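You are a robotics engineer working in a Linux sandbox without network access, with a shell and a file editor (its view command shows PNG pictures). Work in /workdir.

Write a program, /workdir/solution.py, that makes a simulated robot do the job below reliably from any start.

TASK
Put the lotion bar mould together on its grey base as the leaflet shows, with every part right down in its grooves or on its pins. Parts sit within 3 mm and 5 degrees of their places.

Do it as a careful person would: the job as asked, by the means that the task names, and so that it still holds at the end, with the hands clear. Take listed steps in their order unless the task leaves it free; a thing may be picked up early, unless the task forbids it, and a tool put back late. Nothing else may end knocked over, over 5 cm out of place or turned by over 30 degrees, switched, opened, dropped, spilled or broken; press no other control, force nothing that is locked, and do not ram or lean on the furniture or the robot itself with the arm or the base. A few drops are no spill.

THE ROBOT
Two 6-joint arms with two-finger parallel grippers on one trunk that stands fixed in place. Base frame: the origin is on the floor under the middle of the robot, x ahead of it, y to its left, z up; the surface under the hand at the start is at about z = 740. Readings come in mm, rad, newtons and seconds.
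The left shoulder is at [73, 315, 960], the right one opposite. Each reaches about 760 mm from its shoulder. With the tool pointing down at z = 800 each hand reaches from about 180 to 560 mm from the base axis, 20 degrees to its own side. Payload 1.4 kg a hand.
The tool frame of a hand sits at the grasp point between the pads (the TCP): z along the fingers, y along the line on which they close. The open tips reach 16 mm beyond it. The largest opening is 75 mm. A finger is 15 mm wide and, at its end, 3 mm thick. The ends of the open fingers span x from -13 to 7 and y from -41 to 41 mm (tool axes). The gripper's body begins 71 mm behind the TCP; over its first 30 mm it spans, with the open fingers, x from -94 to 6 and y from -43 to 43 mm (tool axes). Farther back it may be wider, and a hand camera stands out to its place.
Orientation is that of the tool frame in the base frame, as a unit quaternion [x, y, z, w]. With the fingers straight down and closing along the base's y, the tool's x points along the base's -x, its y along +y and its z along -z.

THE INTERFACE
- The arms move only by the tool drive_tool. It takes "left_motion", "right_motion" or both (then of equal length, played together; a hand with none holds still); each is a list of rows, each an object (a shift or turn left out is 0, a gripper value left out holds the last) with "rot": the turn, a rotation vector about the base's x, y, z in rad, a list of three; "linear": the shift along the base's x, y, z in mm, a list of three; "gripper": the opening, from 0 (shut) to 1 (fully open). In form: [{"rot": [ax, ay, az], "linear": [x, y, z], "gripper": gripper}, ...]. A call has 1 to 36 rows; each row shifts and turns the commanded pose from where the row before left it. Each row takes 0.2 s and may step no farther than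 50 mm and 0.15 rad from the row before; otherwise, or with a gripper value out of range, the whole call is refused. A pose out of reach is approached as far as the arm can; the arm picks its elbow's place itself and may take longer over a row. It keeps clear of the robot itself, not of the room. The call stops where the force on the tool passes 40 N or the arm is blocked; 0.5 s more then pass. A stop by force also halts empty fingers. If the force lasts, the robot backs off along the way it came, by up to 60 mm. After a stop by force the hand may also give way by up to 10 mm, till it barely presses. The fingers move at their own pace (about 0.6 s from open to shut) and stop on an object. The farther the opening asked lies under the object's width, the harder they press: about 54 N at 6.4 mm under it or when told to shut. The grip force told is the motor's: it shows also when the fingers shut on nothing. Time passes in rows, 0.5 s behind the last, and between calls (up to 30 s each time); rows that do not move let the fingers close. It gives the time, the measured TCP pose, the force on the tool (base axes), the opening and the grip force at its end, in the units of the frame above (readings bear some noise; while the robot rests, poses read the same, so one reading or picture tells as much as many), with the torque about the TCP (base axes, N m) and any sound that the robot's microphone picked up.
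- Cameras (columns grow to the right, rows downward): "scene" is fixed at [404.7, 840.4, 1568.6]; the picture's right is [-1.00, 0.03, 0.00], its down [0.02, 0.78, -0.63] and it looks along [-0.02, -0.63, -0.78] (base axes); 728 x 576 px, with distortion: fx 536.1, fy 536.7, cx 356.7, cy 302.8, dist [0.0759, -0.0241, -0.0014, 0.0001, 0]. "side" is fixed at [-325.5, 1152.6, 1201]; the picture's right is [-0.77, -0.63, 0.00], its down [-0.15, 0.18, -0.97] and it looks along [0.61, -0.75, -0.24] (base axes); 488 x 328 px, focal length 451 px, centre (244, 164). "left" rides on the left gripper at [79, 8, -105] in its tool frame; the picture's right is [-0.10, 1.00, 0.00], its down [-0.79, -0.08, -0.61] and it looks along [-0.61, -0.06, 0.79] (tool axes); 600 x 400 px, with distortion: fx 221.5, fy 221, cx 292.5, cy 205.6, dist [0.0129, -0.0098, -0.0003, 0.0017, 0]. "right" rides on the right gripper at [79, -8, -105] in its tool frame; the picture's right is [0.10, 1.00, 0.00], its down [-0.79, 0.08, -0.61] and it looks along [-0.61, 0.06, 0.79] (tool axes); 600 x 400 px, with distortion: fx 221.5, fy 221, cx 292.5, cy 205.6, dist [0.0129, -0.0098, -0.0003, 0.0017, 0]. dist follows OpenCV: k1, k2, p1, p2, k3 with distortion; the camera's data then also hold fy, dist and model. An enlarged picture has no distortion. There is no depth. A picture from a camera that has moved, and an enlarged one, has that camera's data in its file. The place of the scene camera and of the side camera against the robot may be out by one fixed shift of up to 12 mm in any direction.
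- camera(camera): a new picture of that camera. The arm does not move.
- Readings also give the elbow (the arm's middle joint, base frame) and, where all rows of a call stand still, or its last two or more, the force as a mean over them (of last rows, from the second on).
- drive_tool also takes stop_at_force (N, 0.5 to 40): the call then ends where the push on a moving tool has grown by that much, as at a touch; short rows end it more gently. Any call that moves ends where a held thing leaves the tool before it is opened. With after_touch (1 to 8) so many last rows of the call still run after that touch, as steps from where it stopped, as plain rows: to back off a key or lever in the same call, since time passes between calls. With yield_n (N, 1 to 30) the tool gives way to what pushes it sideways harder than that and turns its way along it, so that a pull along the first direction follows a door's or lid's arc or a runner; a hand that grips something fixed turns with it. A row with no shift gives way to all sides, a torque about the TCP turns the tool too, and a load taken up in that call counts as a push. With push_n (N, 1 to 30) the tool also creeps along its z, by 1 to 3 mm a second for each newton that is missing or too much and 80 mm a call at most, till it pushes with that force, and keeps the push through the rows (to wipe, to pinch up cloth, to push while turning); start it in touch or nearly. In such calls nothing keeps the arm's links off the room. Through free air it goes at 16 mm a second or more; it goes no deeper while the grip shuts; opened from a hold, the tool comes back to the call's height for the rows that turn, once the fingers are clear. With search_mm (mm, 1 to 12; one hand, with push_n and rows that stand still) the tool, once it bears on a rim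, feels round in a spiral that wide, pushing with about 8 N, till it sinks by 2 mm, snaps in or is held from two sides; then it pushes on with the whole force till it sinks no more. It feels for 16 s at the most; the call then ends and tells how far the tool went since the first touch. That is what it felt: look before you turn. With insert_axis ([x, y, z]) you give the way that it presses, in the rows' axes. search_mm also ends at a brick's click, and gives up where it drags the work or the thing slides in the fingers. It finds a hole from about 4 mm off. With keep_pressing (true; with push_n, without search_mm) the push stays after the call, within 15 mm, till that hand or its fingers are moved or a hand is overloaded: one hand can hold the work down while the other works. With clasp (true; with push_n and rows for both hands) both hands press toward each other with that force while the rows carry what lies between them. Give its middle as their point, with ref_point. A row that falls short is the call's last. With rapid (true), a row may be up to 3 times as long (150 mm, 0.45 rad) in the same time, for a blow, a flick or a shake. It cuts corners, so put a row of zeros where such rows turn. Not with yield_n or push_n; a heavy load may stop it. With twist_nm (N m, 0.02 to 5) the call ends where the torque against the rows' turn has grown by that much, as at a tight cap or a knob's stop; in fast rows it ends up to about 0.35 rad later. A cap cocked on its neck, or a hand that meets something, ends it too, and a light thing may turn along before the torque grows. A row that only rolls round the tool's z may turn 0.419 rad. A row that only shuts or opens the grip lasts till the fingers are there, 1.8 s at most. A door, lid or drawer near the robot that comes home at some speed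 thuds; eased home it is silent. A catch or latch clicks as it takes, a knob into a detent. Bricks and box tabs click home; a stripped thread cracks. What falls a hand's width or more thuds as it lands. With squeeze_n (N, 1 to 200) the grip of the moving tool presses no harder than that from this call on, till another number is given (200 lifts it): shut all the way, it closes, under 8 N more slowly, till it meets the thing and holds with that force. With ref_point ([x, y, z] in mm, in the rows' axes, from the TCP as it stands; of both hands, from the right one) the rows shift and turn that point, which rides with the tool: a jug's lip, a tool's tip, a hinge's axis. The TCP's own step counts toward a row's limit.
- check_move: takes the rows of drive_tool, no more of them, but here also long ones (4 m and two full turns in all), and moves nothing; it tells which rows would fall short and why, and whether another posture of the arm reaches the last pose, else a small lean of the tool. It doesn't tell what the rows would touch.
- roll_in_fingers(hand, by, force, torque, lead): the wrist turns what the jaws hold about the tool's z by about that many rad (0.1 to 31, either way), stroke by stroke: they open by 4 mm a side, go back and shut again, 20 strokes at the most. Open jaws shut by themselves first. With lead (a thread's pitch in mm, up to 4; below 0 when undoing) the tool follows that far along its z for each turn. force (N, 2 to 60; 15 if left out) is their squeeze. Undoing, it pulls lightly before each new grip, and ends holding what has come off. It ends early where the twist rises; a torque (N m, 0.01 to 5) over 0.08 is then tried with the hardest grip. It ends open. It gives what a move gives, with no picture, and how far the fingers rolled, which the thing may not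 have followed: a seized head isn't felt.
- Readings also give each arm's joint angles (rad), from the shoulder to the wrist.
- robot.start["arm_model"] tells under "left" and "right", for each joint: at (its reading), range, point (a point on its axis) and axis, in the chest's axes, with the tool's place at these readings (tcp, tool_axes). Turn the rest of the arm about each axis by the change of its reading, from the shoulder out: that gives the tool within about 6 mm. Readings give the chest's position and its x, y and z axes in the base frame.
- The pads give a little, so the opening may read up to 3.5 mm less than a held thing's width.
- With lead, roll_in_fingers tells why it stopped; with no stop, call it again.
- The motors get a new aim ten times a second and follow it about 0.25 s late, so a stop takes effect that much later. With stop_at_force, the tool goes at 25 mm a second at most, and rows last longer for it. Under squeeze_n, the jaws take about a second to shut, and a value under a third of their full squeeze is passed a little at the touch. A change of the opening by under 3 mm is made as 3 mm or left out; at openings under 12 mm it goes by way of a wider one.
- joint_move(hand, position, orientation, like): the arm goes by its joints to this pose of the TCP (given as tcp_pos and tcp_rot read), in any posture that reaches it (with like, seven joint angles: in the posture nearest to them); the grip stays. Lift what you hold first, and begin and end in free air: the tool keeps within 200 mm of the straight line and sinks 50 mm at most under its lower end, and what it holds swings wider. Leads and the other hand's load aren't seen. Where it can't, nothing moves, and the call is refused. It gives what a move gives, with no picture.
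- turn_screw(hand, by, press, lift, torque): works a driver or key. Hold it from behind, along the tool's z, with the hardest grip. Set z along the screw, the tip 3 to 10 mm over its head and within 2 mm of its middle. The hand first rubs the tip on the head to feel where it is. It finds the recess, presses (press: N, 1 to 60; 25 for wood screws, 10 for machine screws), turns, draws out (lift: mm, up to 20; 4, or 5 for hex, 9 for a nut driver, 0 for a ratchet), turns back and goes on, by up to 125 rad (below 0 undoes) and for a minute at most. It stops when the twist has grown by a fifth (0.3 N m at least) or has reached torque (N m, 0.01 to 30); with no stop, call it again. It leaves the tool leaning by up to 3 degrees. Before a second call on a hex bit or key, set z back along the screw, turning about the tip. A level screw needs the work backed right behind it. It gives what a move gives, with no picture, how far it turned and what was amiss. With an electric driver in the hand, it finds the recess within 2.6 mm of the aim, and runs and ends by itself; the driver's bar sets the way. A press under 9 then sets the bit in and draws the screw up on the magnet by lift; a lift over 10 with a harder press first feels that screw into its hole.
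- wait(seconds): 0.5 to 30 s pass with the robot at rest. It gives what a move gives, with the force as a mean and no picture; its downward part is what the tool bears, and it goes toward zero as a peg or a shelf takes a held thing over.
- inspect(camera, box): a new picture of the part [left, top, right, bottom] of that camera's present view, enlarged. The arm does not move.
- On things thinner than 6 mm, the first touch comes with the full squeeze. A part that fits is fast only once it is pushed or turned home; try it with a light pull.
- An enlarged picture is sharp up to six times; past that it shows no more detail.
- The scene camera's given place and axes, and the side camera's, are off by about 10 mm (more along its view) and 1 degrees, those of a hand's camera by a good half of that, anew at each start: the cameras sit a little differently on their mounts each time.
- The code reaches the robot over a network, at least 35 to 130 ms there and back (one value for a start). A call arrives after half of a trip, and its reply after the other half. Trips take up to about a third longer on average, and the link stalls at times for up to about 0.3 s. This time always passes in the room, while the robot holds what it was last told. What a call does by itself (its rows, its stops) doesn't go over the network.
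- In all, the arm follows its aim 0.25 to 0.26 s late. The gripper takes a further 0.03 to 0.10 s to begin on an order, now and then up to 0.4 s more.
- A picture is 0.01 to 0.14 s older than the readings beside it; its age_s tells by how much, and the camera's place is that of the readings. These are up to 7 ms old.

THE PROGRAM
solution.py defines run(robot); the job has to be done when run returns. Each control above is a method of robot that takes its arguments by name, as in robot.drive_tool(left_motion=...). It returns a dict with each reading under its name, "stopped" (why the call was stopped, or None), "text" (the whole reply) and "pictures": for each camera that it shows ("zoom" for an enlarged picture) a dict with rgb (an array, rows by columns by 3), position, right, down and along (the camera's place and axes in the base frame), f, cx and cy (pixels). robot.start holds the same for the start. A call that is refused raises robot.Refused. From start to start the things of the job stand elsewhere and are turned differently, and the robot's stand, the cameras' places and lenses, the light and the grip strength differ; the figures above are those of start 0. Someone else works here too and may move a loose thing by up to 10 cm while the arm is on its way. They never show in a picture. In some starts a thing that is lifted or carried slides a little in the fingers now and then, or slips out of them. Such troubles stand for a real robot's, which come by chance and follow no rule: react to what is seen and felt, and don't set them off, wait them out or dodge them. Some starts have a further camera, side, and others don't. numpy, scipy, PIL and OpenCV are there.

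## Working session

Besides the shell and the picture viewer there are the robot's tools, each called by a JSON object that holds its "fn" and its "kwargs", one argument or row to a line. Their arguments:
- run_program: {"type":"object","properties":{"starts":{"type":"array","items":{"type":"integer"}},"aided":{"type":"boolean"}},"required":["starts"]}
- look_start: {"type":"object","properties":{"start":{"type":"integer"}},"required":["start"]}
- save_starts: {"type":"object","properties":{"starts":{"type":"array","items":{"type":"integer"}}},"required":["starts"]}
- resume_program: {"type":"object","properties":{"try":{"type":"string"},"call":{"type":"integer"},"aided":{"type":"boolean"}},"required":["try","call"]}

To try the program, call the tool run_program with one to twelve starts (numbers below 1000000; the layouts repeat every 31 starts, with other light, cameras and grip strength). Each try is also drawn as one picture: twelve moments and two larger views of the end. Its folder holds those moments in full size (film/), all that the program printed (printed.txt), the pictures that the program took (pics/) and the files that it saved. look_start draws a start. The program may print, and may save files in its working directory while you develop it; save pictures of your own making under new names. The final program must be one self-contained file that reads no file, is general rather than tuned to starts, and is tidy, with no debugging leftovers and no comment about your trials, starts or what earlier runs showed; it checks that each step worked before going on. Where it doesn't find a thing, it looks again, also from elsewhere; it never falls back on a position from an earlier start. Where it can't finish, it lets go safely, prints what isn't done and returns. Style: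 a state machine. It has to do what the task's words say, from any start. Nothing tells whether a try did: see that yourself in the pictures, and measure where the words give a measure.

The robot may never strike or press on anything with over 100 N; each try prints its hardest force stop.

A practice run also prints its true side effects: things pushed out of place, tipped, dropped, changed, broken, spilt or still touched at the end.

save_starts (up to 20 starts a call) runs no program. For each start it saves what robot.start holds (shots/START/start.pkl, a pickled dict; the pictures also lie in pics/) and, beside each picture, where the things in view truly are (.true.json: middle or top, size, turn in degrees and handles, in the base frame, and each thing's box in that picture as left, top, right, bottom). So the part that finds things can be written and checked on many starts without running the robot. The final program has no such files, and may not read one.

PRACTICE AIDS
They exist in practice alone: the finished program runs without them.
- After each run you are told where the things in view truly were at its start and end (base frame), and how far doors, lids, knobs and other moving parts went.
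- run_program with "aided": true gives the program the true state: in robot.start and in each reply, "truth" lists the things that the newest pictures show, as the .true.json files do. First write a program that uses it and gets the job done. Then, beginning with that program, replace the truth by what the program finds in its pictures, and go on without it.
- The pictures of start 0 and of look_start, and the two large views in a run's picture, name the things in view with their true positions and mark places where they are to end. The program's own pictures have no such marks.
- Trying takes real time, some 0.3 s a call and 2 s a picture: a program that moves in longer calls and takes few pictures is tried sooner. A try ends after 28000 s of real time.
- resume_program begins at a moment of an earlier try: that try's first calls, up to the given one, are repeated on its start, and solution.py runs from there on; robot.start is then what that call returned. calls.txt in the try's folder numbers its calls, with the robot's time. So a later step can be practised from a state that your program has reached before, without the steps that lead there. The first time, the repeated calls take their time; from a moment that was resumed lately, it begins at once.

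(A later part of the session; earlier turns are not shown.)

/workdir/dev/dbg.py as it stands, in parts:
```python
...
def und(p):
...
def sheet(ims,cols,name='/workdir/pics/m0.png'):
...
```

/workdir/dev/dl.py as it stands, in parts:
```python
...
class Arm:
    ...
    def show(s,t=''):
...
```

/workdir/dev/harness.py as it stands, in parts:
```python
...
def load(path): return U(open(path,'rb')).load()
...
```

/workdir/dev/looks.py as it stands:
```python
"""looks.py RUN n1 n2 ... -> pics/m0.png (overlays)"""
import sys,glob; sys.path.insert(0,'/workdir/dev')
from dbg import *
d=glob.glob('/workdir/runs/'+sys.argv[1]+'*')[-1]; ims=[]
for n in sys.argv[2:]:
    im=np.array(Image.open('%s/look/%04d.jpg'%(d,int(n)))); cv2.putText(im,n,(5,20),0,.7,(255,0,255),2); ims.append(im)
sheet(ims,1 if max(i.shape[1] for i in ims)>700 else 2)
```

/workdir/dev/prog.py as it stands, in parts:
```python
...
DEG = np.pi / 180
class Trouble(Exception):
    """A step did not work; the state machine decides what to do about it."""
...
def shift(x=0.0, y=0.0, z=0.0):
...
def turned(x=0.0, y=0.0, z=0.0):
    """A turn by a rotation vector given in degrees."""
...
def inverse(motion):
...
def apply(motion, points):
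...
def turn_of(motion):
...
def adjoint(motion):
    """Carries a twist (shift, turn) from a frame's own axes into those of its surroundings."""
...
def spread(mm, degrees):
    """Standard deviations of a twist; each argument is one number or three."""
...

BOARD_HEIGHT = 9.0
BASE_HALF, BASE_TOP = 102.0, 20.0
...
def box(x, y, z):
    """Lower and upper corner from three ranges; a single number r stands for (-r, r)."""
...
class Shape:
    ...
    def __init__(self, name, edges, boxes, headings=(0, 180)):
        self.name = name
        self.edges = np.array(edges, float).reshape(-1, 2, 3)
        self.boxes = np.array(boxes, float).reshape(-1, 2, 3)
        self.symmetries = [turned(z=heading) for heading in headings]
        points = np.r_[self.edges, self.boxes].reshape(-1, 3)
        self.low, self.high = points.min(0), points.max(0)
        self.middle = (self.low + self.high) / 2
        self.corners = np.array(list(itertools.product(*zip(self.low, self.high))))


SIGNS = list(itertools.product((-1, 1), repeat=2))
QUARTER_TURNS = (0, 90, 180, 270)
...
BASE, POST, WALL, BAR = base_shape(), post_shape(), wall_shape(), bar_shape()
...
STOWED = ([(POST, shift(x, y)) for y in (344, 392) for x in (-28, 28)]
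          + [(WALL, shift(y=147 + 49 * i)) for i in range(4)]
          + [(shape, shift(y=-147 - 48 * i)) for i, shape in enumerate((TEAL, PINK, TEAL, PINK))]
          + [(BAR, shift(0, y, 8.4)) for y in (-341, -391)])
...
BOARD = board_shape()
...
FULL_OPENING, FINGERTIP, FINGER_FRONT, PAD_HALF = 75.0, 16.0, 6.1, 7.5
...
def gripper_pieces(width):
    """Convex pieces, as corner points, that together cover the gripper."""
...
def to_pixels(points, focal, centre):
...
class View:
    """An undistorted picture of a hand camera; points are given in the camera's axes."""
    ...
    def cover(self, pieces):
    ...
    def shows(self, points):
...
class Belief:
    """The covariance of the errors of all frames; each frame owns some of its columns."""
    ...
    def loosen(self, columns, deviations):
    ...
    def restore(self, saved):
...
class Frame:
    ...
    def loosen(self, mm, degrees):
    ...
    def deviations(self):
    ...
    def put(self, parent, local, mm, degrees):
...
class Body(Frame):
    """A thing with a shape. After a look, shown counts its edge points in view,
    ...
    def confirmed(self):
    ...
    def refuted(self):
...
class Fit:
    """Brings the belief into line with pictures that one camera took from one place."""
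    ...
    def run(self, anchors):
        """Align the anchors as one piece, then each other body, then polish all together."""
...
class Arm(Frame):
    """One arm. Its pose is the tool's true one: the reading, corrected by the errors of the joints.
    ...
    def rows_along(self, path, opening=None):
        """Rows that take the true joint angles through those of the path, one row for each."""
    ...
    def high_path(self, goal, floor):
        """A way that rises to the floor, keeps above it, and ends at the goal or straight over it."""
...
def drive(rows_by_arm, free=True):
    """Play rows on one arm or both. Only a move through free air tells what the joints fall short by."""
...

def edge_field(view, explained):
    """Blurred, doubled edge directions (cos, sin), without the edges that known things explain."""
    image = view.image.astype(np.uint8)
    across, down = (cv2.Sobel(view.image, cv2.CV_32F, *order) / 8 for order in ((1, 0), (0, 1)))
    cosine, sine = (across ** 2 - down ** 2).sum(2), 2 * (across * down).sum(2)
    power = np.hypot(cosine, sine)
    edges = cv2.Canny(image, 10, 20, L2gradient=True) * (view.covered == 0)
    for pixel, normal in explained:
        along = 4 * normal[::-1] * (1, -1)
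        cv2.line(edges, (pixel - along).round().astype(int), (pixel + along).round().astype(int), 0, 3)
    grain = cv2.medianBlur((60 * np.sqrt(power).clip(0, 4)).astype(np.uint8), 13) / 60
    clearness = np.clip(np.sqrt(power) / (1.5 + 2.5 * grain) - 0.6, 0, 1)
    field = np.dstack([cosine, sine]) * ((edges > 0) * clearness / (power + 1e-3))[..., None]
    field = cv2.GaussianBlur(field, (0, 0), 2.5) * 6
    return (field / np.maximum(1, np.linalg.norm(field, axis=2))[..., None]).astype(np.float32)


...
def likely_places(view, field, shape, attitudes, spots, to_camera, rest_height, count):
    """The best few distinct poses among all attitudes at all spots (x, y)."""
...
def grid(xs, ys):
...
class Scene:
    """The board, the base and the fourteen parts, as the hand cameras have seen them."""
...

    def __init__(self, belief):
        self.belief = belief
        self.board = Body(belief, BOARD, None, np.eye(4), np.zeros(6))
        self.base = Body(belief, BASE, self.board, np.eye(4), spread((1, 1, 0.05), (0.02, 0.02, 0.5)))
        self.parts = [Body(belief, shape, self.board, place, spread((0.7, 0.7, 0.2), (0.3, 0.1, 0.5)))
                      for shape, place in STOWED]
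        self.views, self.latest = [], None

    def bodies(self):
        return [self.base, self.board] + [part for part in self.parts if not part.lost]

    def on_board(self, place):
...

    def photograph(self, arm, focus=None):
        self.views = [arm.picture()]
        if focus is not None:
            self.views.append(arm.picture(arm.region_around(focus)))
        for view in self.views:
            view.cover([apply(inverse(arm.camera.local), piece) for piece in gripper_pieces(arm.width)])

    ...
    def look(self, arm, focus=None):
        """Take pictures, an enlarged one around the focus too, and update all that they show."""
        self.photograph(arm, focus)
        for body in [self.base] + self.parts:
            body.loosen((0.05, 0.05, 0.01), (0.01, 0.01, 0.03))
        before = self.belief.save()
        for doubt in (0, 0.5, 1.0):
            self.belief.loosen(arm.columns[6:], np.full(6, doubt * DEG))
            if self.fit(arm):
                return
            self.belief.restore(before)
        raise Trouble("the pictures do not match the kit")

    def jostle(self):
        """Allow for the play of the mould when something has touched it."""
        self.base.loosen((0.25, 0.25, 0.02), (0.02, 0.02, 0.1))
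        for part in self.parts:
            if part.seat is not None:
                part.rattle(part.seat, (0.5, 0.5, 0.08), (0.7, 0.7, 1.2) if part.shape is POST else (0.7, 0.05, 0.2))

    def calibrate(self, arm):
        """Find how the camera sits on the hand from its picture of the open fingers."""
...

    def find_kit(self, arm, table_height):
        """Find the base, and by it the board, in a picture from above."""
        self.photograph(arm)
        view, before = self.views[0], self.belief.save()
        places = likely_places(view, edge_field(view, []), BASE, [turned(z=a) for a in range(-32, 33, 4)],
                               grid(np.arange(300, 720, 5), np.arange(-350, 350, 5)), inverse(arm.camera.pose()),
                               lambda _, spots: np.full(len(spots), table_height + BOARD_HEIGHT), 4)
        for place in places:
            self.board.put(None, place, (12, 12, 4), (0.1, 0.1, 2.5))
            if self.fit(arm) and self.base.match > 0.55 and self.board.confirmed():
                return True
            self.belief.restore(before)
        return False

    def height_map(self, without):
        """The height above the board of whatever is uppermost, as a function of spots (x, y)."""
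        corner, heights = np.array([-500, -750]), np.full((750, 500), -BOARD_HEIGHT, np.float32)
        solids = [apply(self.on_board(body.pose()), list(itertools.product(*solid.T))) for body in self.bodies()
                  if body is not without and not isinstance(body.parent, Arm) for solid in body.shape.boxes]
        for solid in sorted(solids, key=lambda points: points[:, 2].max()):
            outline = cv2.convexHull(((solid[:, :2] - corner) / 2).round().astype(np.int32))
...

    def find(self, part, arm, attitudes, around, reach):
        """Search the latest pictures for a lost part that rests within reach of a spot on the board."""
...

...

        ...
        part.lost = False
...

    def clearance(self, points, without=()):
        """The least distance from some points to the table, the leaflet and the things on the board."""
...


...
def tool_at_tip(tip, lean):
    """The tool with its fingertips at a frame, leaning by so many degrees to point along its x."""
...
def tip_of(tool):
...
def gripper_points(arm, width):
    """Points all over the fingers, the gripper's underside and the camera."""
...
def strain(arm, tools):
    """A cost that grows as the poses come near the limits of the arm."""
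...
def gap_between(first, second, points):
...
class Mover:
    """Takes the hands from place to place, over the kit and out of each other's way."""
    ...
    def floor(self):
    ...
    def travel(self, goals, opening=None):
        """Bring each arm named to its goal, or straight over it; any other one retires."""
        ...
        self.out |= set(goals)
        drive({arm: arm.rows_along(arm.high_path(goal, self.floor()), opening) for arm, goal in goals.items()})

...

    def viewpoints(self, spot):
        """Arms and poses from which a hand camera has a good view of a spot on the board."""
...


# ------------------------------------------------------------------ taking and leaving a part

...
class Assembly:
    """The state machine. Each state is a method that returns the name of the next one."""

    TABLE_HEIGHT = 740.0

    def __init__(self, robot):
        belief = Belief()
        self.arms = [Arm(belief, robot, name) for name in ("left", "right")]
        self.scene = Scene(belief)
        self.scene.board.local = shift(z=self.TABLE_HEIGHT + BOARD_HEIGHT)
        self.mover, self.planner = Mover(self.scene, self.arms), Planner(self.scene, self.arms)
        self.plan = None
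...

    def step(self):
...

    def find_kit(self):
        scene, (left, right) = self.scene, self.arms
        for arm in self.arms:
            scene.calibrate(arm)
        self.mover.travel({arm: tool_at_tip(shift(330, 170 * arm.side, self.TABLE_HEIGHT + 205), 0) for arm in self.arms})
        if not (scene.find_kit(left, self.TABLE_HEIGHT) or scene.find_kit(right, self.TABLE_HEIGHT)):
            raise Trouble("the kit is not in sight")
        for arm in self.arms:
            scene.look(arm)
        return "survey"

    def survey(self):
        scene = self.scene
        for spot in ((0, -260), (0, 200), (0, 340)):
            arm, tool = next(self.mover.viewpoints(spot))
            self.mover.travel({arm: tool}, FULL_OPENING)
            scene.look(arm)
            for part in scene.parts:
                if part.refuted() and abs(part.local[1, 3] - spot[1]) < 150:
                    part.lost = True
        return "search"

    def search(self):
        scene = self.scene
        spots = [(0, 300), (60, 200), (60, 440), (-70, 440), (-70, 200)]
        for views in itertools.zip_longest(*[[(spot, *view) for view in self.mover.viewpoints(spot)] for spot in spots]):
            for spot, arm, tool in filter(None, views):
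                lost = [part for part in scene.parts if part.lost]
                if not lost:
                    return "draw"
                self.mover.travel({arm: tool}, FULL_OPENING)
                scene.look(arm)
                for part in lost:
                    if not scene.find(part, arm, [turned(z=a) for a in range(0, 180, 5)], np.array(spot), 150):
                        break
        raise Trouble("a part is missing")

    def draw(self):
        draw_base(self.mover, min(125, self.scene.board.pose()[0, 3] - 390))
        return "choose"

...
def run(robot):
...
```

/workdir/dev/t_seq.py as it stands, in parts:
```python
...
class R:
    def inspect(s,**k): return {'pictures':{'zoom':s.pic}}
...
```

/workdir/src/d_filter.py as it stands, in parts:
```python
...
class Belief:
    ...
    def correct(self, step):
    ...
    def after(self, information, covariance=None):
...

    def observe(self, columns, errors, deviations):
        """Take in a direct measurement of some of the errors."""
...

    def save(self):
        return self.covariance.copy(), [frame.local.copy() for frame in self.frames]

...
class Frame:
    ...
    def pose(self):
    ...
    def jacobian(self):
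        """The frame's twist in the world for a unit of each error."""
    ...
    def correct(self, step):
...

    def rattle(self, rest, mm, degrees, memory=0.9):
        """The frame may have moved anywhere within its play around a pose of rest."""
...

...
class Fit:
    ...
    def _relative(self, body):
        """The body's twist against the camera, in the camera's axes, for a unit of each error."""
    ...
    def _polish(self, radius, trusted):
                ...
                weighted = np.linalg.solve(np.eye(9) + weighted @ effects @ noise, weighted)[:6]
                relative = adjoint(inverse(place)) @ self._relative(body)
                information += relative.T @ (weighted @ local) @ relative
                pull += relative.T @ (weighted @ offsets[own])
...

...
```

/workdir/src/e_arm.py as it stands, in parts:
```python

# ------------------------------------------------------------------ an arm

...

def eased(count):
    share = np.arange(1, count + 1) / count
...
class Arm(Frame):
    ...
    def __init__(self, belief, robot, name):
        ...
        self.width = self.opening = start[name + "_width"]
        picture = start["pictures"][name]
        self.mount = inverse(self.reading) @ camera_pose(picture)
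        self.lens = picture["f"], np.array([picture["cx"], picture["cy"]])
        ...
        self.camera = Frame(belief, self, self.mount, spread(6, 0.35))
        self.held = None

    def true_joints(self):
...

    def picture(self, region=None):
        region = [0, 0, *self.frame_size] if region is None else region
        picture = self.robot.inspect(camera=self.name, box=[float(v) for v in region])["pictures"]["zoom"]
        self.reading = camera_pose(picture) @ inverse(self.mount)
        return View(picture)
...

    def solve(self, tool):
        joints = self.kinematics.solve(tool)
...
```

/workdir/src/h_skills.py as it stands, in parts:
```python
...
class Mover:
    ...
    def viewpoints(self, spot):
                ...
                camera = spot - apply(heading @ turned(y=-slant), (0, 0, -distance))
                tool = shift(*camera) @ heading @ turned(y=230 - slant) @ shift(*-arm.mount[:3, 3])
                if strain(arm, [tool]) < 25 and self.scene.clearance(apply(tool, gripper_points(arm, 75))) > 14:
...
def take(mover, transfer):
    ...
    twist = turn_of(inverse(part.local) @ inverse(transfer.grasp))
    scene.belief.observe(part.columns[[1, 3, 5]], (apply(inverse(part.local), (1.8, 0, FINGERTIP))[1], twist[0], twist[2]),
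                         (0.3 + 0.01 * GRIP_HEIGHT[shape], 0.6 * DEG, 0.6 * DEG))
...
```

View /workdir/pics/m0.png

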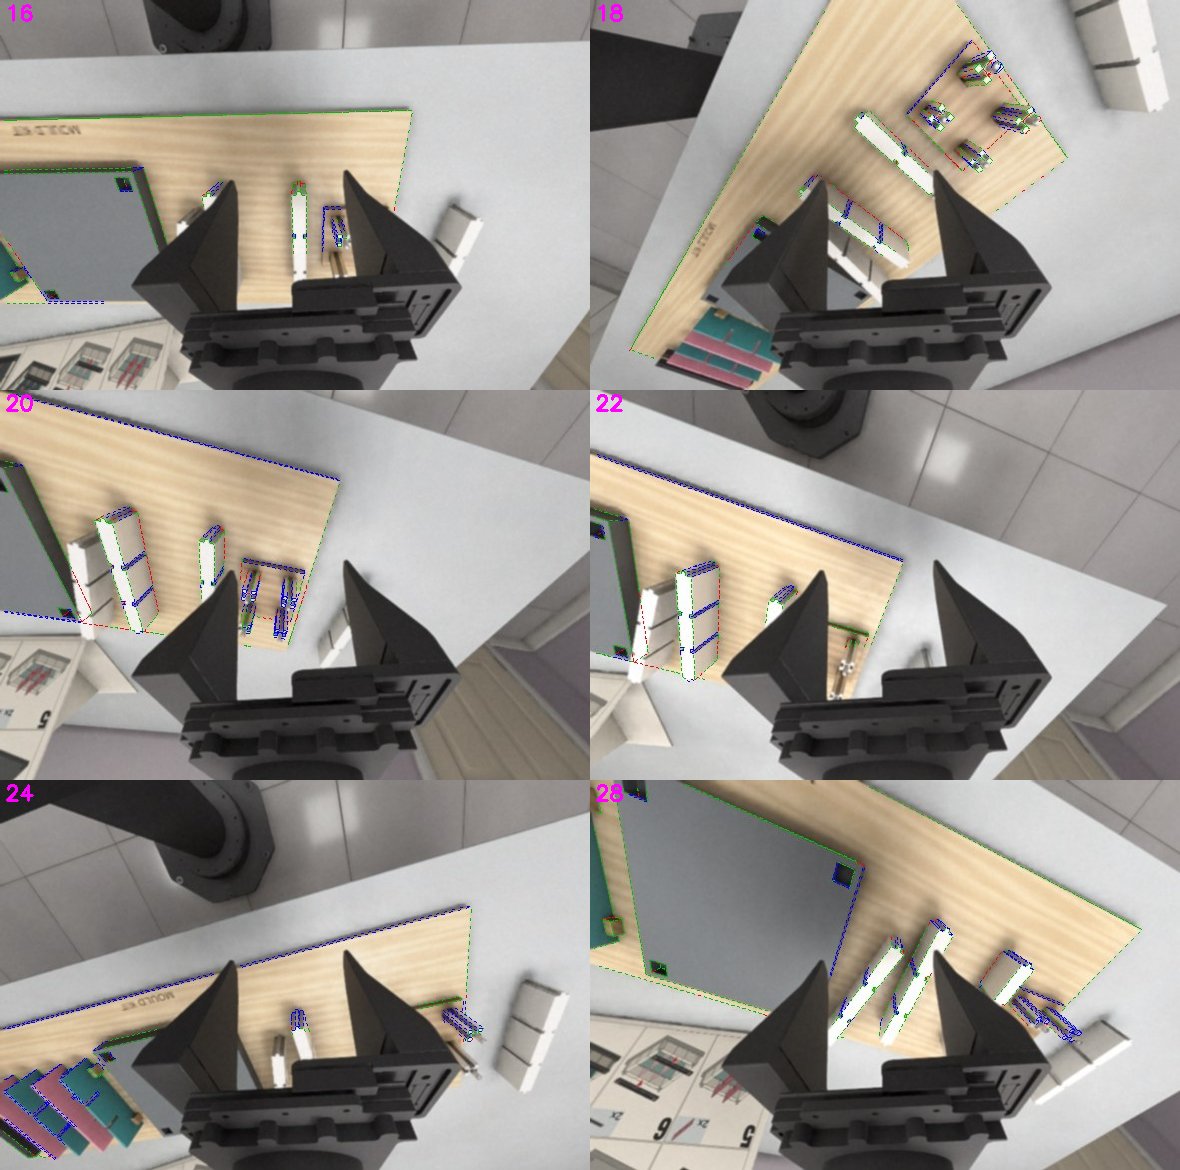

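View /workdir/shots/6/pics/000_scene.png

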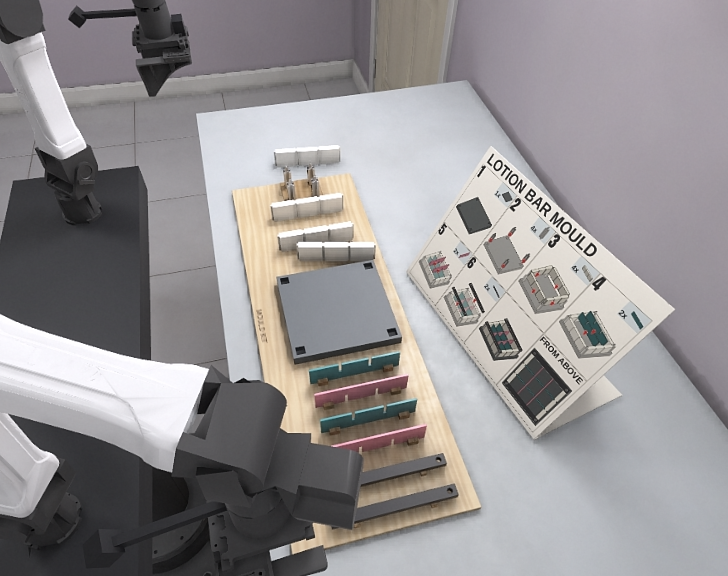

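```bash
cd /workdir; python3 dev/looks.py 020_start3 5 6; python3 - <<'E'
import pickle,numpy as np
np.set_printoptions(precision=2,suppress=True,linewidth=200)
for s in range(31):
    st=pickle.load(open(f'/workdir/shots/{s}/start.pkl','rb')); p=st['pictures']['scene']
    print(s,np.round(p['position']),np.array(p['along']),round(p['f']),p['rgb'].shape[:2],'side' in st['pictures'],np.round(st['left_tcp_pos']),np.round(st['right_tcp_pos']))
m=st['arm_model']['left']; print(np.array(m['point']),np.array(m['range'])*57.3,m['at'])
E
```

```text
0 [ 405.  840. 1569.] [-0.02 -0.63 -0.78] 536 (576, 728) True [206. 517. 969.] [ 301. -399.  967.]
1 [ 340. 1059. 1711.] [ 0.13 -0.76 -0.64] 791 (576, 728) True [250. 482. 970.] [ 309. -126.  971.]
2 [ 377.  645. 1658.] [ 0.15 -0.54 -0.83] 569 (576, 728) True [251. 479. 997.] [ 273. -450.  968.]
3 [ 242.  927. 1412.] [ 0.32 -0.7  -0.64] 594 (576, 728) True [216. 510. 969.] [ 294. -410.  967.]
4 [ 562.  783. 1515.] [-0.15 -0.67 -0.73] 648 (576, 728) True [208. 512. 971.] [ 297. -405.  966.]
5 [ 306.  524. 1705.] [ 0.2  -0.53 -0.83] 702 (576, 728) True [265. 462. 990.] [ 257. -467. 1022.]
6 [ 373. -619. 1588.] [ 0.15  0.62 -0.77] 540 (576, 728) True [ 233.  500. 1006.] [ 285. -426.  968.]
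7 [ 126.  714. 1556.] [ 0.38 -0.51 -0.77] 639 (576, 728) True [ 339.  293. 1005.] [ 309. -374.  967.]
8 [ 272.  608. 1642.] [ 0.25 -0.56 -0.79] 692 (576, 728) True [251. 476. 969.] [ 273. -450. 1010.]
9 [ 350. -714. 1532.] [ 0.18  0.67 -0.72] 560 (576, 728) True [251. 478. 998.] [ 273. -451. 1009.]
10 [ 270.  655. 1625.] [ 0.21 -0.58 -0.79] 676 (576, 728) True [ 230.  497. 1002.] [ 286. -426.  991.]
11 [ 233.  635. 1623.] [ 0.22 -0.57 -0.79] 675 (576, 728) True [231. 496. 969.] [ 285. -424.  969.]
12 [ 346.  950. 1444.] [ 0.07 -0.73 -0.68] 569 (576, 728) True [289. 267. 970.] [ 307. -371.  966.]
13 [  517. -1138.  1702.] [-0.02  0.74 -0.67] 781 (576, 728) True [293. 412. 968.] [ 218. -508.  969.]
14 [ 348. -444. 1682.] [ 0.11  0.56 -0.82] 570 (576, 728) True [ 183.  528. 1027.] [ 309. -374.  967.]
15 [ 595.  836. 1421.] [-0.22 -0.71 -0.67] 643 (576, 728) True [185. 531. 970.] [ 307. -374.  966.]
16 [ 508.  720. 1603.] [-0.09 -0.63 -0.77] 666 (576, 728) True [231. 501. 969.] [ 286. -426.  968.]
17 [ 181.  631. 1621.] [ 0.27 -0.57 -0.78] 702 (576, 728) True [232. 501. 969.] [ 287. -428.  968.]
18 [ 234.  584. 1673.] [ 0.29 -0.53 -0.8 ] 737 (576, 728) True [ 251.  478. 1021.] [ 270. -449. 1015.]
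19 [ 150.  440. 1687.] [ 0.37 -0.45 -0.81] 772 (576, 728) True [266. 461. 968.] [ 257. -468.  969.]
20 [ 397. -624. 1581.] [ 0.12  0.68 -0.72] 589 (576, 728) True [189. 524. 970.] [ 305. -384.  965.]
21 [ 634.  725. 1541.] [-0.27 -0.62 -0.74] 677 (576, 728) True [230. 500. 970.] [ 318. -106.  970.]
22 [ 339.  787. 1461.] [ 0.21 -0.75 -0.63] 740 (576, 728) True [250. 479. 970.] [ 275. -450.  968.]
23 [ 128. -982. 1694.] [ 0.3   0.71 -0.64] 791 (576, 728) True [250. 478. 970.] [ 272. -449. 1006.]
24 [ 225. -397. 1701.] [ 0.18  0.53 -0.83] 594 (576, 728) True [ 181.  532. 1033.] [ 308. -373.  968.]
25 [ 219.  594. 1714.] [ 0.25 -0.43 -0.87] 598 (576, 728) True [215. 510. 970.] [ 295. -411.  966.]
26 [  30.  362. 1673.] [ 0.38 -0.38 -0.85] 528 (576, 728) True [265. 460. 969.] [ 257. -467.  969.]
27 [  99.  431. 1679.] [ 0.28 -0.41 -0.87] 528 (576, 728) True [266. 460. 968.] [ 258. -470.  968.]
28 [ 504. -790. 1456.] [ 0.09  0.75 -0.66] 570 (576, 728) True [250. 479. 968.] [ 269. -448.  966.]
29 [ 346. -626. 1630.] [ 0.14  0.56 -0.82] 522 (576, 728) True [264. 458. 969.] [ 258. -466. 1009.]
30 [ 318. -632. 1542.] [ 0.16  0.7  -0.7 ] 621 (576, 728) True [215. 515. 969.] [ 298. -407.  969.]
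[[ 60.  300.  -40.9]
 [ 73.6 314.6   0. ]
 [ 73.6 314.6   0. ]
 [ 87.  329.1 263.3]
 [258.3 513.7 248.9]
 [285.4 543.  175.1]
 [258.7 514.2 139.6]] [[-148.01  173.01]
 [ -88.01  118.01]
 [   0.      0.  ]
 [   2.    175.01]
 [ -88.01   88.01]
 [   2.    178.01]
 [-118.01  118.01]] [-0.82292, 0.0747, 0.0, 1.79315, 1.26851, 1.57045, -0.82083]
```

View /workdir/pics/m0.png

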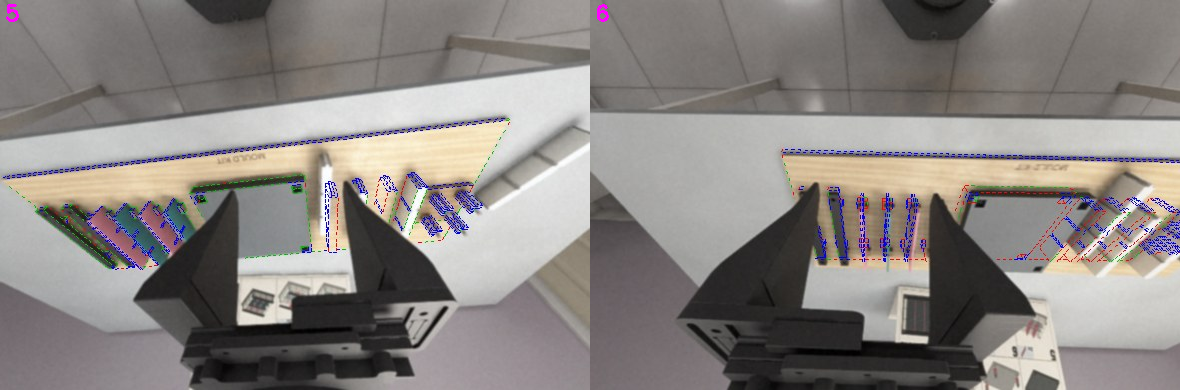

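```bash
cd /workdir; python3 - <<'E'
import sys; sys.path.insert(0,'dev')
from dbg import *
ims=[]
for s in (26,19,23,7,1,21,0,13,24):
    im=cv2.resize(np.array(Image.open(f'shots/{s}/pics/000_scene.png').convert('RGB')),None,fx=.6,fy=.6,interpolation=cv2.INTER_AREA); cv2.putText(im,str(s),(5,20),0,.7,(255,0,255),2); ims.append(im)
sheet(ims,3)
E
```

```text
(no output)
```

View /workdir/pics/m0.png

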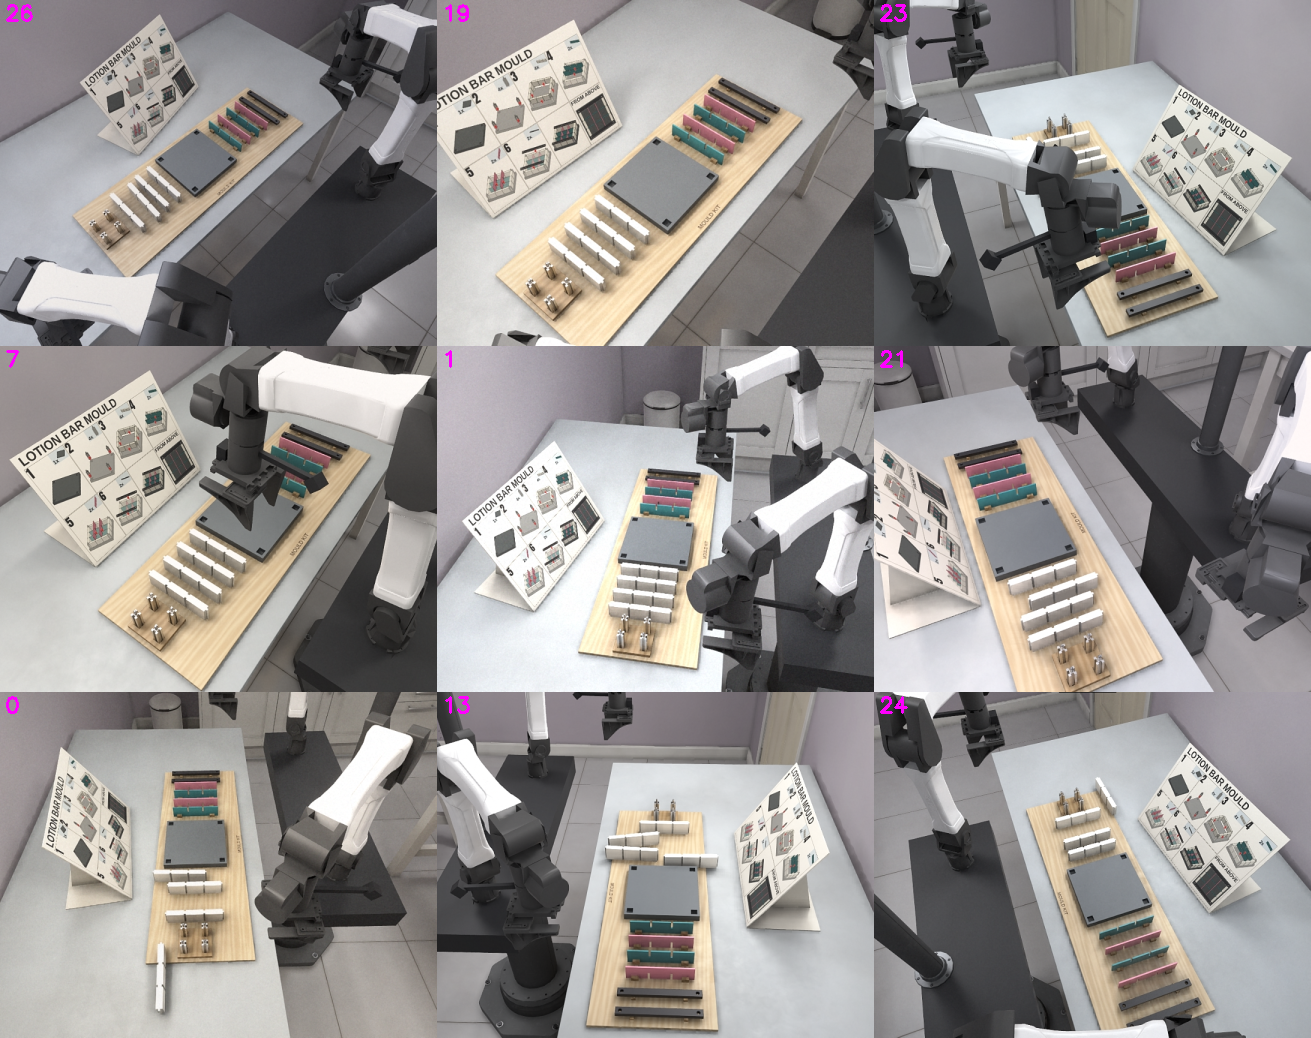

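```bash
cd /workdir; cat > dev/ed.py <<'E'
def sub(f,a,b,n=1):
    f='/workdir/'+f; s=open(f).read(); assert s.count(a)>=1,(f,a); open(f,'w').write(s.replace(a,b) if n==0 else s.replace(a,b,n))
def between(f,a,b,new):
    """replace from the start of a up to (not including) b"""
    f='/workdir/'+f; s=open(f).read(); i=s.index(a); j=s.index(b,i) if b else len(s); open(f,'w').write(s[:i]+new+s[j:])
E
python3 - <<'E'
import sys; sys.path.insert(0,'dev')
from ed import *
# --- kinematics: skeleton
sub('src/b_kin.py','''    def solve(self, tool):''','''    def skeleton(self, joints):
        """The middles of the joints, from the foot to the wrist."""
        motions = itertools.accumulate(map(self._joint, range(5), joints - self.home), np.matmul, initial=np.eye(4))
        return np.array([apply(motion, point) for motion, point in zip(motions, self.points)])

    def solve(self, tool):''')
# --- belief.observe with rows
between('src/d_filter.py','    def observe(self','    def save(self)','''    def observe(self, rows, errors, deviations):
        """Take in a measurement of rows @ (all errors)."""
        weighted = rows.T / np.square(deviations)
        self.covariance = self.after(weighted @ rows)
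        self.correct(self.covariance @ weighted @ errors)

''')
sub('src/d_filter.py','''    def rattle(self''','''    def against(self, other):
        """The frame's twist against another one, in its own axes, for a unit of each error."""
        return adjoint(inverse(self.pose())) @ (self.jacobian() - other.jacobian())

    def rattle(self''')
sub('src/h_skills.py','scene.belief.observe(part.columns[[1, 3, 5]], (apply(inverse(part.local), (1.8, 0, FINGERTIP))[1], twist[0], twist[2]),',
 'scene.belief.observe(part.against(arm)[[1, 3, 5]], (tip_of(inverse(part.local))[1], twist[0], twist[2]),')
sub('src/d_filter.py','''                relative = adjoint(inverse(place)) @ self._relative(body)
''','''                relative = body.against(self.camera)
''')
# --- cameras
between('src/e_arm.py','# ------------------------------------------------------------------ an arm','def eased','''# ------------------------------------------------------------------ cameras and arms

def camera_pose(picture):
    return pose(picture["position"], turn_of(np.c_[picture["right"], picture["down"], picture["along"]]))


class Camera(Frame):
    """A camera on an arm or, without one, fixed in the room."""

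    def __init__(self, belief, robot, name, arm=None):
        picture = robot.start["pictures"][name]
        self.mount = camera_pose(picture) if arm is None else inverse(arm.reading) @ camera_pose(picture)
        super().__init__(belief, arm, self.mount, spread(13, 1.0) if arm is None else spread(6, 0.35))
        self.robot, self.name = robot, name
        self.lens = picture["f"], np.array([picture["cx"], picture["cy"]])
        self.frame_size = np.array(picture["rgb"].shape[1::-1])

    def picture(self, region=None):
        region = [0, 0, *self.frame_size] if region is None else region
        picture = self.robot.inspect(camera=self.name, box=[float(v) for v in region])["pictures"]["zoom"]
        if self.parent:
            self.parent.reading = camera_pose(picture) @ inverse(self.mount)
        return View(picture)

    def region_around(self, points):
        """The part of the camera's frame that shows these points of the world."""
        pixels = to_pixels(apply(inverse(self.pose()), points), *self.lens)
        low, high = np.clip([pixels.min(0) - 15, pixels.max(0) + 15], 0, self.frame_size)
        half = self.frame_size / 2 * np.clip(((high - low) / self.frame_size).max(), 0.3, 0.6)
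        middle = np.clip((low + high) / 2, half, self.frame_size - half)
        return np.r_[middle - half, middle + half]


''')
between('src/e_arm.py','        picture = start["pictures"][name]\n        self.mount = inverse(self.reading)','        self.held = None','''        self.camera = Camera(belief, robot, name, self)
''')
between('src/e_arm.py','''    def picture(self, region=None):
        region = [0, 0, *self.frame_size] if region is None else region
        picture = self.robot.inspect(camera=self.name, box=[float(v) for v in region])["pictures"]["zoom"]
        self.reading =''','    def solve(self, tool):','''    def pieces(self, camera):
        """Convex pieces, as corner points in the world, that cover what a camera may see of the arm."""
        tool = self.pose()
        pieces = [apply(tool, piece) for piece in gripper_pieces(self.width)]
        if camera is not self.camera:
            cube = np.array(list(itertools.product((-1, 1), repeat=3)))
            joints = [*self.kinematics.skeleton(self.true_joints()), apply(tool, (-30, 0, -100))]
            pieces += [np.r_[a + 45 * cube, b + 45 * cube] for a, b in zip(joints, joints[1:])]
            pieces.append(np.r_[joints[-1] + 25 * cube, self.camera.pose()[:3, 3] + 25 * cube])
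        return pieces

''')
sub('src/h_skills.py','arm.mount[:3, 3]','arm.camera.mount[:3, 3]')
E
grep -n "scene.look\|scene.fit\|\.picture(" src/*.py
```

```text
src/f_scene.py:97:        self.views = [arm.picture()]
src/f_scene.py:99:            self.views.append(arm.picture(arm.region_around(focus)))
src/f_scene.py:137:        Fit(self.belief, arm.camera, [arm.picture(arm.frame_size[[0, 1, 0, 1]] * (0.2, 0.3, 0.8, 0.9))],
src/h_skills.py:42:            self.scene.look(arm, focus())
src/h_skills.py:78:            scene.look(arm, focus())
src/h_skills.py:93:    scene.look(arm, focus())
src/h_skills.py:102:    scene.look(arm, corners_of(part))
src/h_skills.py:108:    scene.look(arm, corners_of(part))
src/h_skills.py:111:    scene.look(arm, corners_of(part))
src/h_skills.py:136:        scene.look(self.arm, corners_of(part))
src/h_skills.py:139:        if not (scene.fit(self.arm) and part.match > match + 0.08 and gap_between(place, part.local, part.shape.corners) > 1.5):
src/h_skills.py:256:            scene.look(arm)
src/i_machine.py:42:            scene.look(arm)
src/i_machine.py:50:            scene.look(arm)
src/i_machine.py:65:                scene.look(arm)
```

```bash
cd /workdir; python3 - <<'E'
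import sys; sys.path.insert(0,'dev')
from ed import *
f='src/f_scene.py'
sub(f,'def edge_field(view, explained):','def edge_field(view, explained, blur):')
sub(f,'cv2.GaussianBlur(field, (0, 0), 2.5) * 6','cv2.GaussianBlur(field, (0, 0), blur) * 2.4 * blur')
between(f,'    def __init__(self, belief):','    def bodies(self)','''    def __init__(self, belief, arms):
        self.belief, self.arms = belief, arms
        self.board = Body(belief, BOARD, None, shift(500, 0, TABLE_HEIGHT + BOARD_HEIGHT),
                          spread((300, 300, 4), (0.1, 0.1, 30)))
        self.base = Body(belief, BASE, self.board, np.eye(4), spread((1, 1, 0.05), (0.02, 0.02, 0.5)))
        self.parts = [Body(belief, shape, self.board, place, spread((0.7, 0.7, 0.2), (0.3, 0.1, 0.5)))
                      for shape, place in STOWED]
        self.camera, self.views, self.latest = None, [], None

''')
between(f,'    def photograph(self','    def jostle(self)','''    def photograph(self, camera, focus=None):
        """Take a whole picture, and an enlarged one around the focus if there is one."""
        self.camera, self.views = camera, [camera.picture()]
        if focus is not None:
            self.views.append(camera.picture(camera.region_around(focus)))
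        pieces = [(arm, apply(inverse(camera.pose()), piece)) for arm in self.arms for piece in arm.pieces(camera)]
        for view in self.views:
            view.cover([piece for arm, piece in pieces if arm is camera.parent or piece[:, 2].min() > 20])

    def fit(self):
        """Fit the scene to the latest pictures; tells whether they bear out the well-known things."""
        arm = self.camera.parent
        bodies = [body for body in self.bodies() if body.parent is arm or body.parent not in self.arms]
        loose = [body for body in bodies if body.parent is not None and (body.deviations() > spread(1.5, 1.5)).any()]
        anchors = [body for body in bodies if body not in loose and body.parent not in loose + self.arms]
        self.latest = Fit(self.belief, self.camera, self.views, bodies)
        self.latest.run(anchors)
        shown = sum(body.shown for body in anchors)
        return shown > 30 and sum(body.shown * body.match for body in anchors) > 0.42 * shown

    def look(self, camera, focus=None):
        """Take pictures and update all that they show."""
        self.photograph(camera, focus)
        for body in [self.base] + self.parts:
            body.loosen((0.05, 0.05, 0.01), (0.01, 0.01, 0.03))
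        before = self.belief.save()
        for doubt in (0, 0.5, 1.0):
            camera.unsettle(doubt)
            if self.fit():
                return
            self.belief.restore(before)
        camera.unsettle(1.5)
        if not self.locate_base(80, 8):
            self.belief.restore(before)
            raise Trouble("the pictures do not match the kit")

''')
sub(f,'arm.picture(arm.frame_size[[0, 1, 0, 1]] * (0.2, 0.3, 0.8, 0.9))],\n            [fingers])','view], [fingers])')
sub(f,'''        before = self.belief.save()
        Fit(self.belief, arm.camera,''','''        view, before = arm.camera.picture(np.tile(arm.camera.frame_size, 2) * (0.2, 0.3, 0.8, 0.9)), self.belief.save()
        Fit(self.belief, arm.camera,''')
between(f,'    def find_kit(self','    def height_map','''    def locate_base(self, reach, turn):
        """Search the latest whole picture for the base, within so many mm and degrees of its believed place."""
        view, base, before = self.views[0], self.base, self.belief.save()
        places = likely_places(view, edge_field(view, [], 2.5), BASE, [turned(z=a) for a in range(-turn, turn + 1, 4)],
                               grid(*[np.arange(-reach, reach + 1, 5)] * 2), inverse(self.camera.pose()) @ base.pose(),
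                               lambda _, spots: np.zeros(len(spots)), 4)
        for place in places:
            self.belief.observe(base.against(self.camera), np.r_[place[:3, 3], turn_of(place)], spread(8, 3))
            if self.fit() and base.match > 0.5 and not self.board.refuted():
                return True
            self.belief.restore(before)
        return False

''')
between(f,'    def find(self, part','    def clearance(self','''    def find(self, part, attitudes):
        """Search the last picture for a lost part that rests on the board or beside it."""
        view, samples, shape = self.views[-1], self.latest.samples[-1], part.shape
        to_camera = inverse(self.on_board(self.camera.pose()))
        spots = grid(np.arange(-260, 220, 4), np.arange(-560, 600, 4))
        seen = apply(to_camera, np.c_[spots, np.full(len(spots), 20)])
        shown = view.shows(seen)
        if not shown.any():
            return False
        known = np.array([body.confirmed() for body in self.latest.bodies])[samples.owner]
        field = edge_field(view, zip(samples.pixels[known], samples.normals[known]),
                           max(2.0, 2.3 * view.focal / np.median(seen[shown, 2])))
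        height_at = self.height_map(part)

        def rest_height(attitude, spots):
            middles = apply(attitude, shape.middle + np.outer((-0.3, 0, 0.3), shape.high * (1, 0, 0)))
            return np.median([height_at(spots + middle[:2]) for middle in middles], 0) - apply(attitude, shape.corners)[:, 2].min()

        before, best = self.belief.save(), (0.0, None)
        part.lost = False
        for place in [self.on_board(part.pose())] + likely_places(view, field, shape, attitudes, spots[shown], to_camera, rest_height, 10):
            part.put(self.board, place, 2.5, 2.5)
            if self.fit() and part.match > 0.55 and self.clearance(apply(part.pose(), shape.core), [part]) > 0:
                best = max(best, ((part.match - 0.4) * np.sqrt(part.shown), part.local), key=lambda entry: entry[0])
            self.belief.restore(before)
        part.lost = best[0] < 1.5
        if not part.lost:
            part.put(self.board, best[1], 2, 2)
        self.fit()
        return not part.lost

''')
sub('src/a_geometry.py','BOARD_HEIGHT = 9.0','TABLE_HEIGHT, BOARD_HEIGHT = 740.0, 9.0')
sub('src/a_geometry.py','''        self.corners = np.array(list(itertools.product(*zip(self.low, self.high))))
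''','''        self.corners = np.array(list(itertools.product(*zip(self.low, self.high))))
        reach = np.maximum((self.high - self.low) / 2 - 7, 0)
        self.core = self.middle + list(itertools.product(*(np.linspace(-r, r, int(r / 4) + 1) for r in reach)))
''')
sub('src/e_arm.py','''    def region_around(self''','''    def unsettle(self, degrees):
        """Allow that the camera looks another way than was believed."""
        if self.parent:
            self.belief.loosen(self.parent.columns[6:], np.full(6, degrees * DEG))
        else:
            self.loosen(3 * degrees, 0.3 * degrees)

    def region_around(self''')
h='src/h_skills.py'
sub(h,'scene.look(arm','scene.look(arm.camera',0); sub(h,'scene.look(self.arm','scene.look(self.arm.camera',0); sub(h,'scene.fit(self.arm)','scene.fit()')
between(h,'    def viewpoints(self','# ------------------------------------------------------------------ taking','''    def park(self):
        """Swing both arms out to the sides, where they hide nothing from the fixed camera."""
        goals = {arm: tool_at_tip(shift(110, 555 * arm.side, self.floor() + 110) @ turned(z=40 * arm.side), 0)
                 for arm in self.arms}
        self.travel({arm: goal for arm, goal in goals.items() if gap_between(arm.pose(), goal, np.zeros(3)) > 30})
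        self.out.clear()

    def viewpoint(self, arm, spot, aside=0):
        """A pose from which a hand's camera sees a spot of the board beyond the fingertips, or None."""
        spot = apply(self.scene.board.pose(), (*spot, 0))
        away = spot - arm.kinematics.points[0]
        heading = turned(z=np.arctan2(away[1], away[0]) / DEG + aside)
        for back, height, lean in ((50, 140, 10), (90, 140, 20), (130, 140, 28), (180, 150, 36)):
            tool = tool_at_tip(shift(*spot) @ heading @ shift(-back, 0, height), lean)
            if strain(arm, [tool]) < 20 and self.scene.clearance(apply(tool, gripper_points(arm, FULL_OPENING))) > 14:
                return tool
        return None


''')
sub(h,'''        drive({arm: arm.rows_along(arm.high_path(goal, self.floor()), opening) for arm, goal in goals.items()})''',
'''        if goals:
            drive({arm: arm.rows_along(arm.high_path(goal, self.floor()), opening) for arm, goal in goals.items()})''')
m='src/i_machine.py'
between(m,'    TABLE_HEIGHT = 740.0','        self.mover, self.planner','''    def __init__(self, robot):
        belief = Belief()
        self.arms = [Arm(belief, robot, name) for name in ("left", "right")]
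        self.overseer = Camera(belief, robot, "scene")
        self.scene = Scene(belief, self.arms)
''')
between(m,'    def find_kit(self)','    def draw(self)','''    def find_kit(self):
        scene = self.scene
        for arm in self.arms:
            scene.calibrate(arm)
        self.mover.park()
        scene.photograph(self.overseer)
        if not scene.locate_base(280, 32):
            raise Trouble("the kit is not in sight")
        return "survey"

    def survey(self):
        """Check on all loose parts with the fixed camera, and search for those that are not in place."""
        scene = self.scene
        self.mover.park()
        for spot in ((0, 220), (0, 400), (0, -280), (0, 0)):
            area = apply(scene.board.pose() @ shift(*spot), list(itertools.product((-170, 170), (-130, 130), (0, 50))))
            scene.look(self.overseer, area)
            for part in scene.parts:
                if part.seat is None and abs(part.local[1, 3] - spot[1]) < 130 and part.shown > 30:
                    part.lost |= part.match < (0.75 if part.shape is WALL else 0.4)
            self.search_pictures()
        return "search" if self.lost() else "meet"

    def lost(self):
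        return [part for part in self.scene.parts if part.lost]

    def search_pictures(self):
        for part in self.lost():
            self.scene.find(part, [turned(z=a) for a in range(0, 180, 5)])

    def search(self):
        scene = self.scene
        raise Trouble("a part is missing")

    def meet(self):
        """Show the base to both hand cameras."""
        scene = self.scene
        self.mover.travel({arm: self.mover.viewpoint(arm, (0, 80 * arm.side)) for arm in self.arms})
        for arm in self.arms:
            scene.photograph(arm.camera)
            if not scene.locate_base(80, 8):
                raise Trouble("a hand camera does not see the base")
        return "draw"

''')
E
python3 dev/build.py
cat > dev/t_survey.py <<'E'
"""offline survey on saved start pictures"""
from dbg import *
import prog, json, sys
from prog import *
class R:
    def __init__(s,n): s.start=pickle.load(open(f'/workdir/shots/{n}/start.pkl','rb')); s.u={c:und(p) for c,p in s.start['pictures'].items()}
    def inspect(s,camera,box):
        p=dict(s.u[camera]); h,w=p['rgb'].shape[:2]; k=w/(box[2]-box[0])
        M=np.array([[k,0,-k*box[0]+.5*k-.5],[0,k,-k*box[1]+.5*k-.5]]); p['rgb']=cv2.warpAffine(p['rgb'],M,(w,h),flags=cv2.INTER_CUBIC,borderMode=cv2.BORDER_REPLICATE)
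        p['f']*=k; p['cx']=(p['cx']-box[0])*k; p['cy']=(p['cy']-box[1])*k; return {'pictures':{'zoom':p}}
Mover.park=lambda s:None
for n in ([int(a) for a in sys.argv[1:]] or range(31)):
    r=R(n); A=Assembly(r); S=A.scene; t=time.time(); seen={}
    for c in ['scene','left','right','side']:
        for th in json.load(open(f'/workdir/shots/{n}/pics/000_{c}.true.json'))['things']: seen[(th['name'],tuple(th.get('centre',th.get('top',[]))))]=th
    td=[k[1] for k in seen if k[0]=='teal divider']; bx,by=td[0][0],max(t[1] for t in td)+147
    W=np.array([np.array(k[1])-(bx,by,749) for k in seen if k[0]=='mould wall'])
    try: A.step(); A.step(); e=''
    except Trouble as x: e=x
    err=[np.linalg.norm(W-apply(p.local,WALL.middle),axis=1) for p in S.parts if p.shape is WALL and not p.lost]
    print(n,(S.board.pose()[:3,3]-(bx,by,749)).round(0),'walls',[(int(d.argmin()),round(d.min())) for d in err],'lost',[p.shape.name for p in A.lost()],e,'t%.0f'%(time.time()-t),flush=True)
E
cd dev; python3 t_survey.py 0 2 3 5 6
```

```text
0 [-2. -3.  0.] walls [(3, 1), (2, 1), (1, 5), (0, 0)] lost []  t10
2 [11.  4. -0.] walls [(3, 1), (2, 1), (1, 1), (0, 0)] lost []  t9
3 [-2. -8. -0.] walls [(3, 1), (0, 1), (2, 2), (1, 1)] lost ['lock bar']  t15
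5 [-4.  0. -0.] walls [(3, 1), (0, 0), (2, 0), (1, 1)] lost []  t10
6 [-3.  1.  0.] walls [(3, 3), (2, 1), (0, 1)] lost ['wall']  t15
```

```bash
cd /workdir/dev; (python3 t_survey.py 1 4 7 8 9 10 11 12 13 14 15 16 17 > /tmp/a.txt &  python3 t_survey.py 18 19 20 21 22 23 24 25 26 27 28 29 30 > /tmp/b.txt; wait); cat /tmp/a.txt /tmp/b.txt
```

```text
1 [14. -9. -0.] walls [(3, 0), (2, 0), (1, 0), (0, 0)] lost []  t1
4 [3. 3. 1.] walls [(3, 0), (2, 1), (1, 0), (0, 0)] lost []  t4
7 [-3.  2.  2.] walls [(3, 1), (1, 0), (0, 1), (2, 1)] lost []  t12
8 [ 7.  1. -1.] walls [(1, 1), (0, 1), (2, 0), (3, 1)] lost []  t9
9 [-32. -18.   2.] walls [(3, 1), (0, 3), (2, 1)] lost ['corner post', 'corner post', 'corner post', 'wall']  t29
10 [3. 8. 1.] walls [(3, 0), (2, 0), (1, 0), (0, 0)] lost []  t1
11 [16. -8.  0.] walls [(3, 1), (2, 1), (1, 0), (0, 0)] lost []  t6
12 [ 1. 14.  1.] walls [(3, 1), (2, 0), (1, 2), (0, 0)] lost ['lock bar']  t12
13 [16.  1.  1.] walls [(1, 2), (2, 2), (3, 1), (0, 1)] lost ['corner post']  t16
14 [  4. -23.   1.] walls [(2, 1), (3, 1), (0, 1), (1, 4)] lost ['corner post', 'corner post', 'corner post']  t26
15 [13. -6.  2.] walls [(3, 1), (2, 1), (0, 3), (1, 3)] lost []  t16
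16 [2. 8. 1.] walls [(3, 0), (2, 0), (1, 0), (0, 1)] lost ['pink divider']  t7
17 [ -2. -16.  -1.] walls [(3, 0), (2, 0), (0, 0)] lost ['wall']  t8
18 [-12.   3.   1.] walls [(3, 1), (2, 0), (0, 0)] lost ['wall']  t13
19 [ 12. -18.  -1.] walls [(3, 1), (2, 0), (1, 0), (0, 0)] lost []  t8
20 [1. 0. 1.] walls [(1, 1), (2, 0), (3, 1), (0, 1)] lost ['corner post', 'corner post', 'corner post']  t25
21 [ 6. -1.  0.] walls [(3, 0), (2, 1), (1, 0), (0, 0)] lost []  t5
22 [  7. -11.  -2.] walls [(3, 1), (2, 0), (1, 1), (0, 0)] lost ['lock bar']  t9
23 [-52.  20.   0.] walls [(3, 0), (2, 0), (0, 49), (0, 0)] lost [] the kit is not in sight t1
24 [10. -3. -0.] walls [(1, 10), (2, 0), (3, 1), (0, 1)] lost []  t11
25 [ 4. -4. -0.] walls [(3, 1), (2, 1), (0, 2), (1, 52)] lost []  t12
26 [-0.  7.  1.] walls [(3, 1), (0, 2), (2, 1), (1, 3)] lost []  t8
27 [-3.  4.  1.] walls [(3, 0), (2, 0), (1, 0), (0, 1)] lost []  t6
28 [-22. -17.   2.] walls [(3, 5), (0, 4), (2, 2)] lost ['corner post', 'corner post', 'wall']  t30
29 [ 4. 12.  1.] walls [(2, 2), (1, 2), (0, 3), (3, 1)] lost ['corner post', 'corner post']  t26
30 [-6. -9.  1.] walls [(3, 1), (2, 1), (0, 1)] lost ['corner post', 'wall']  t17
```

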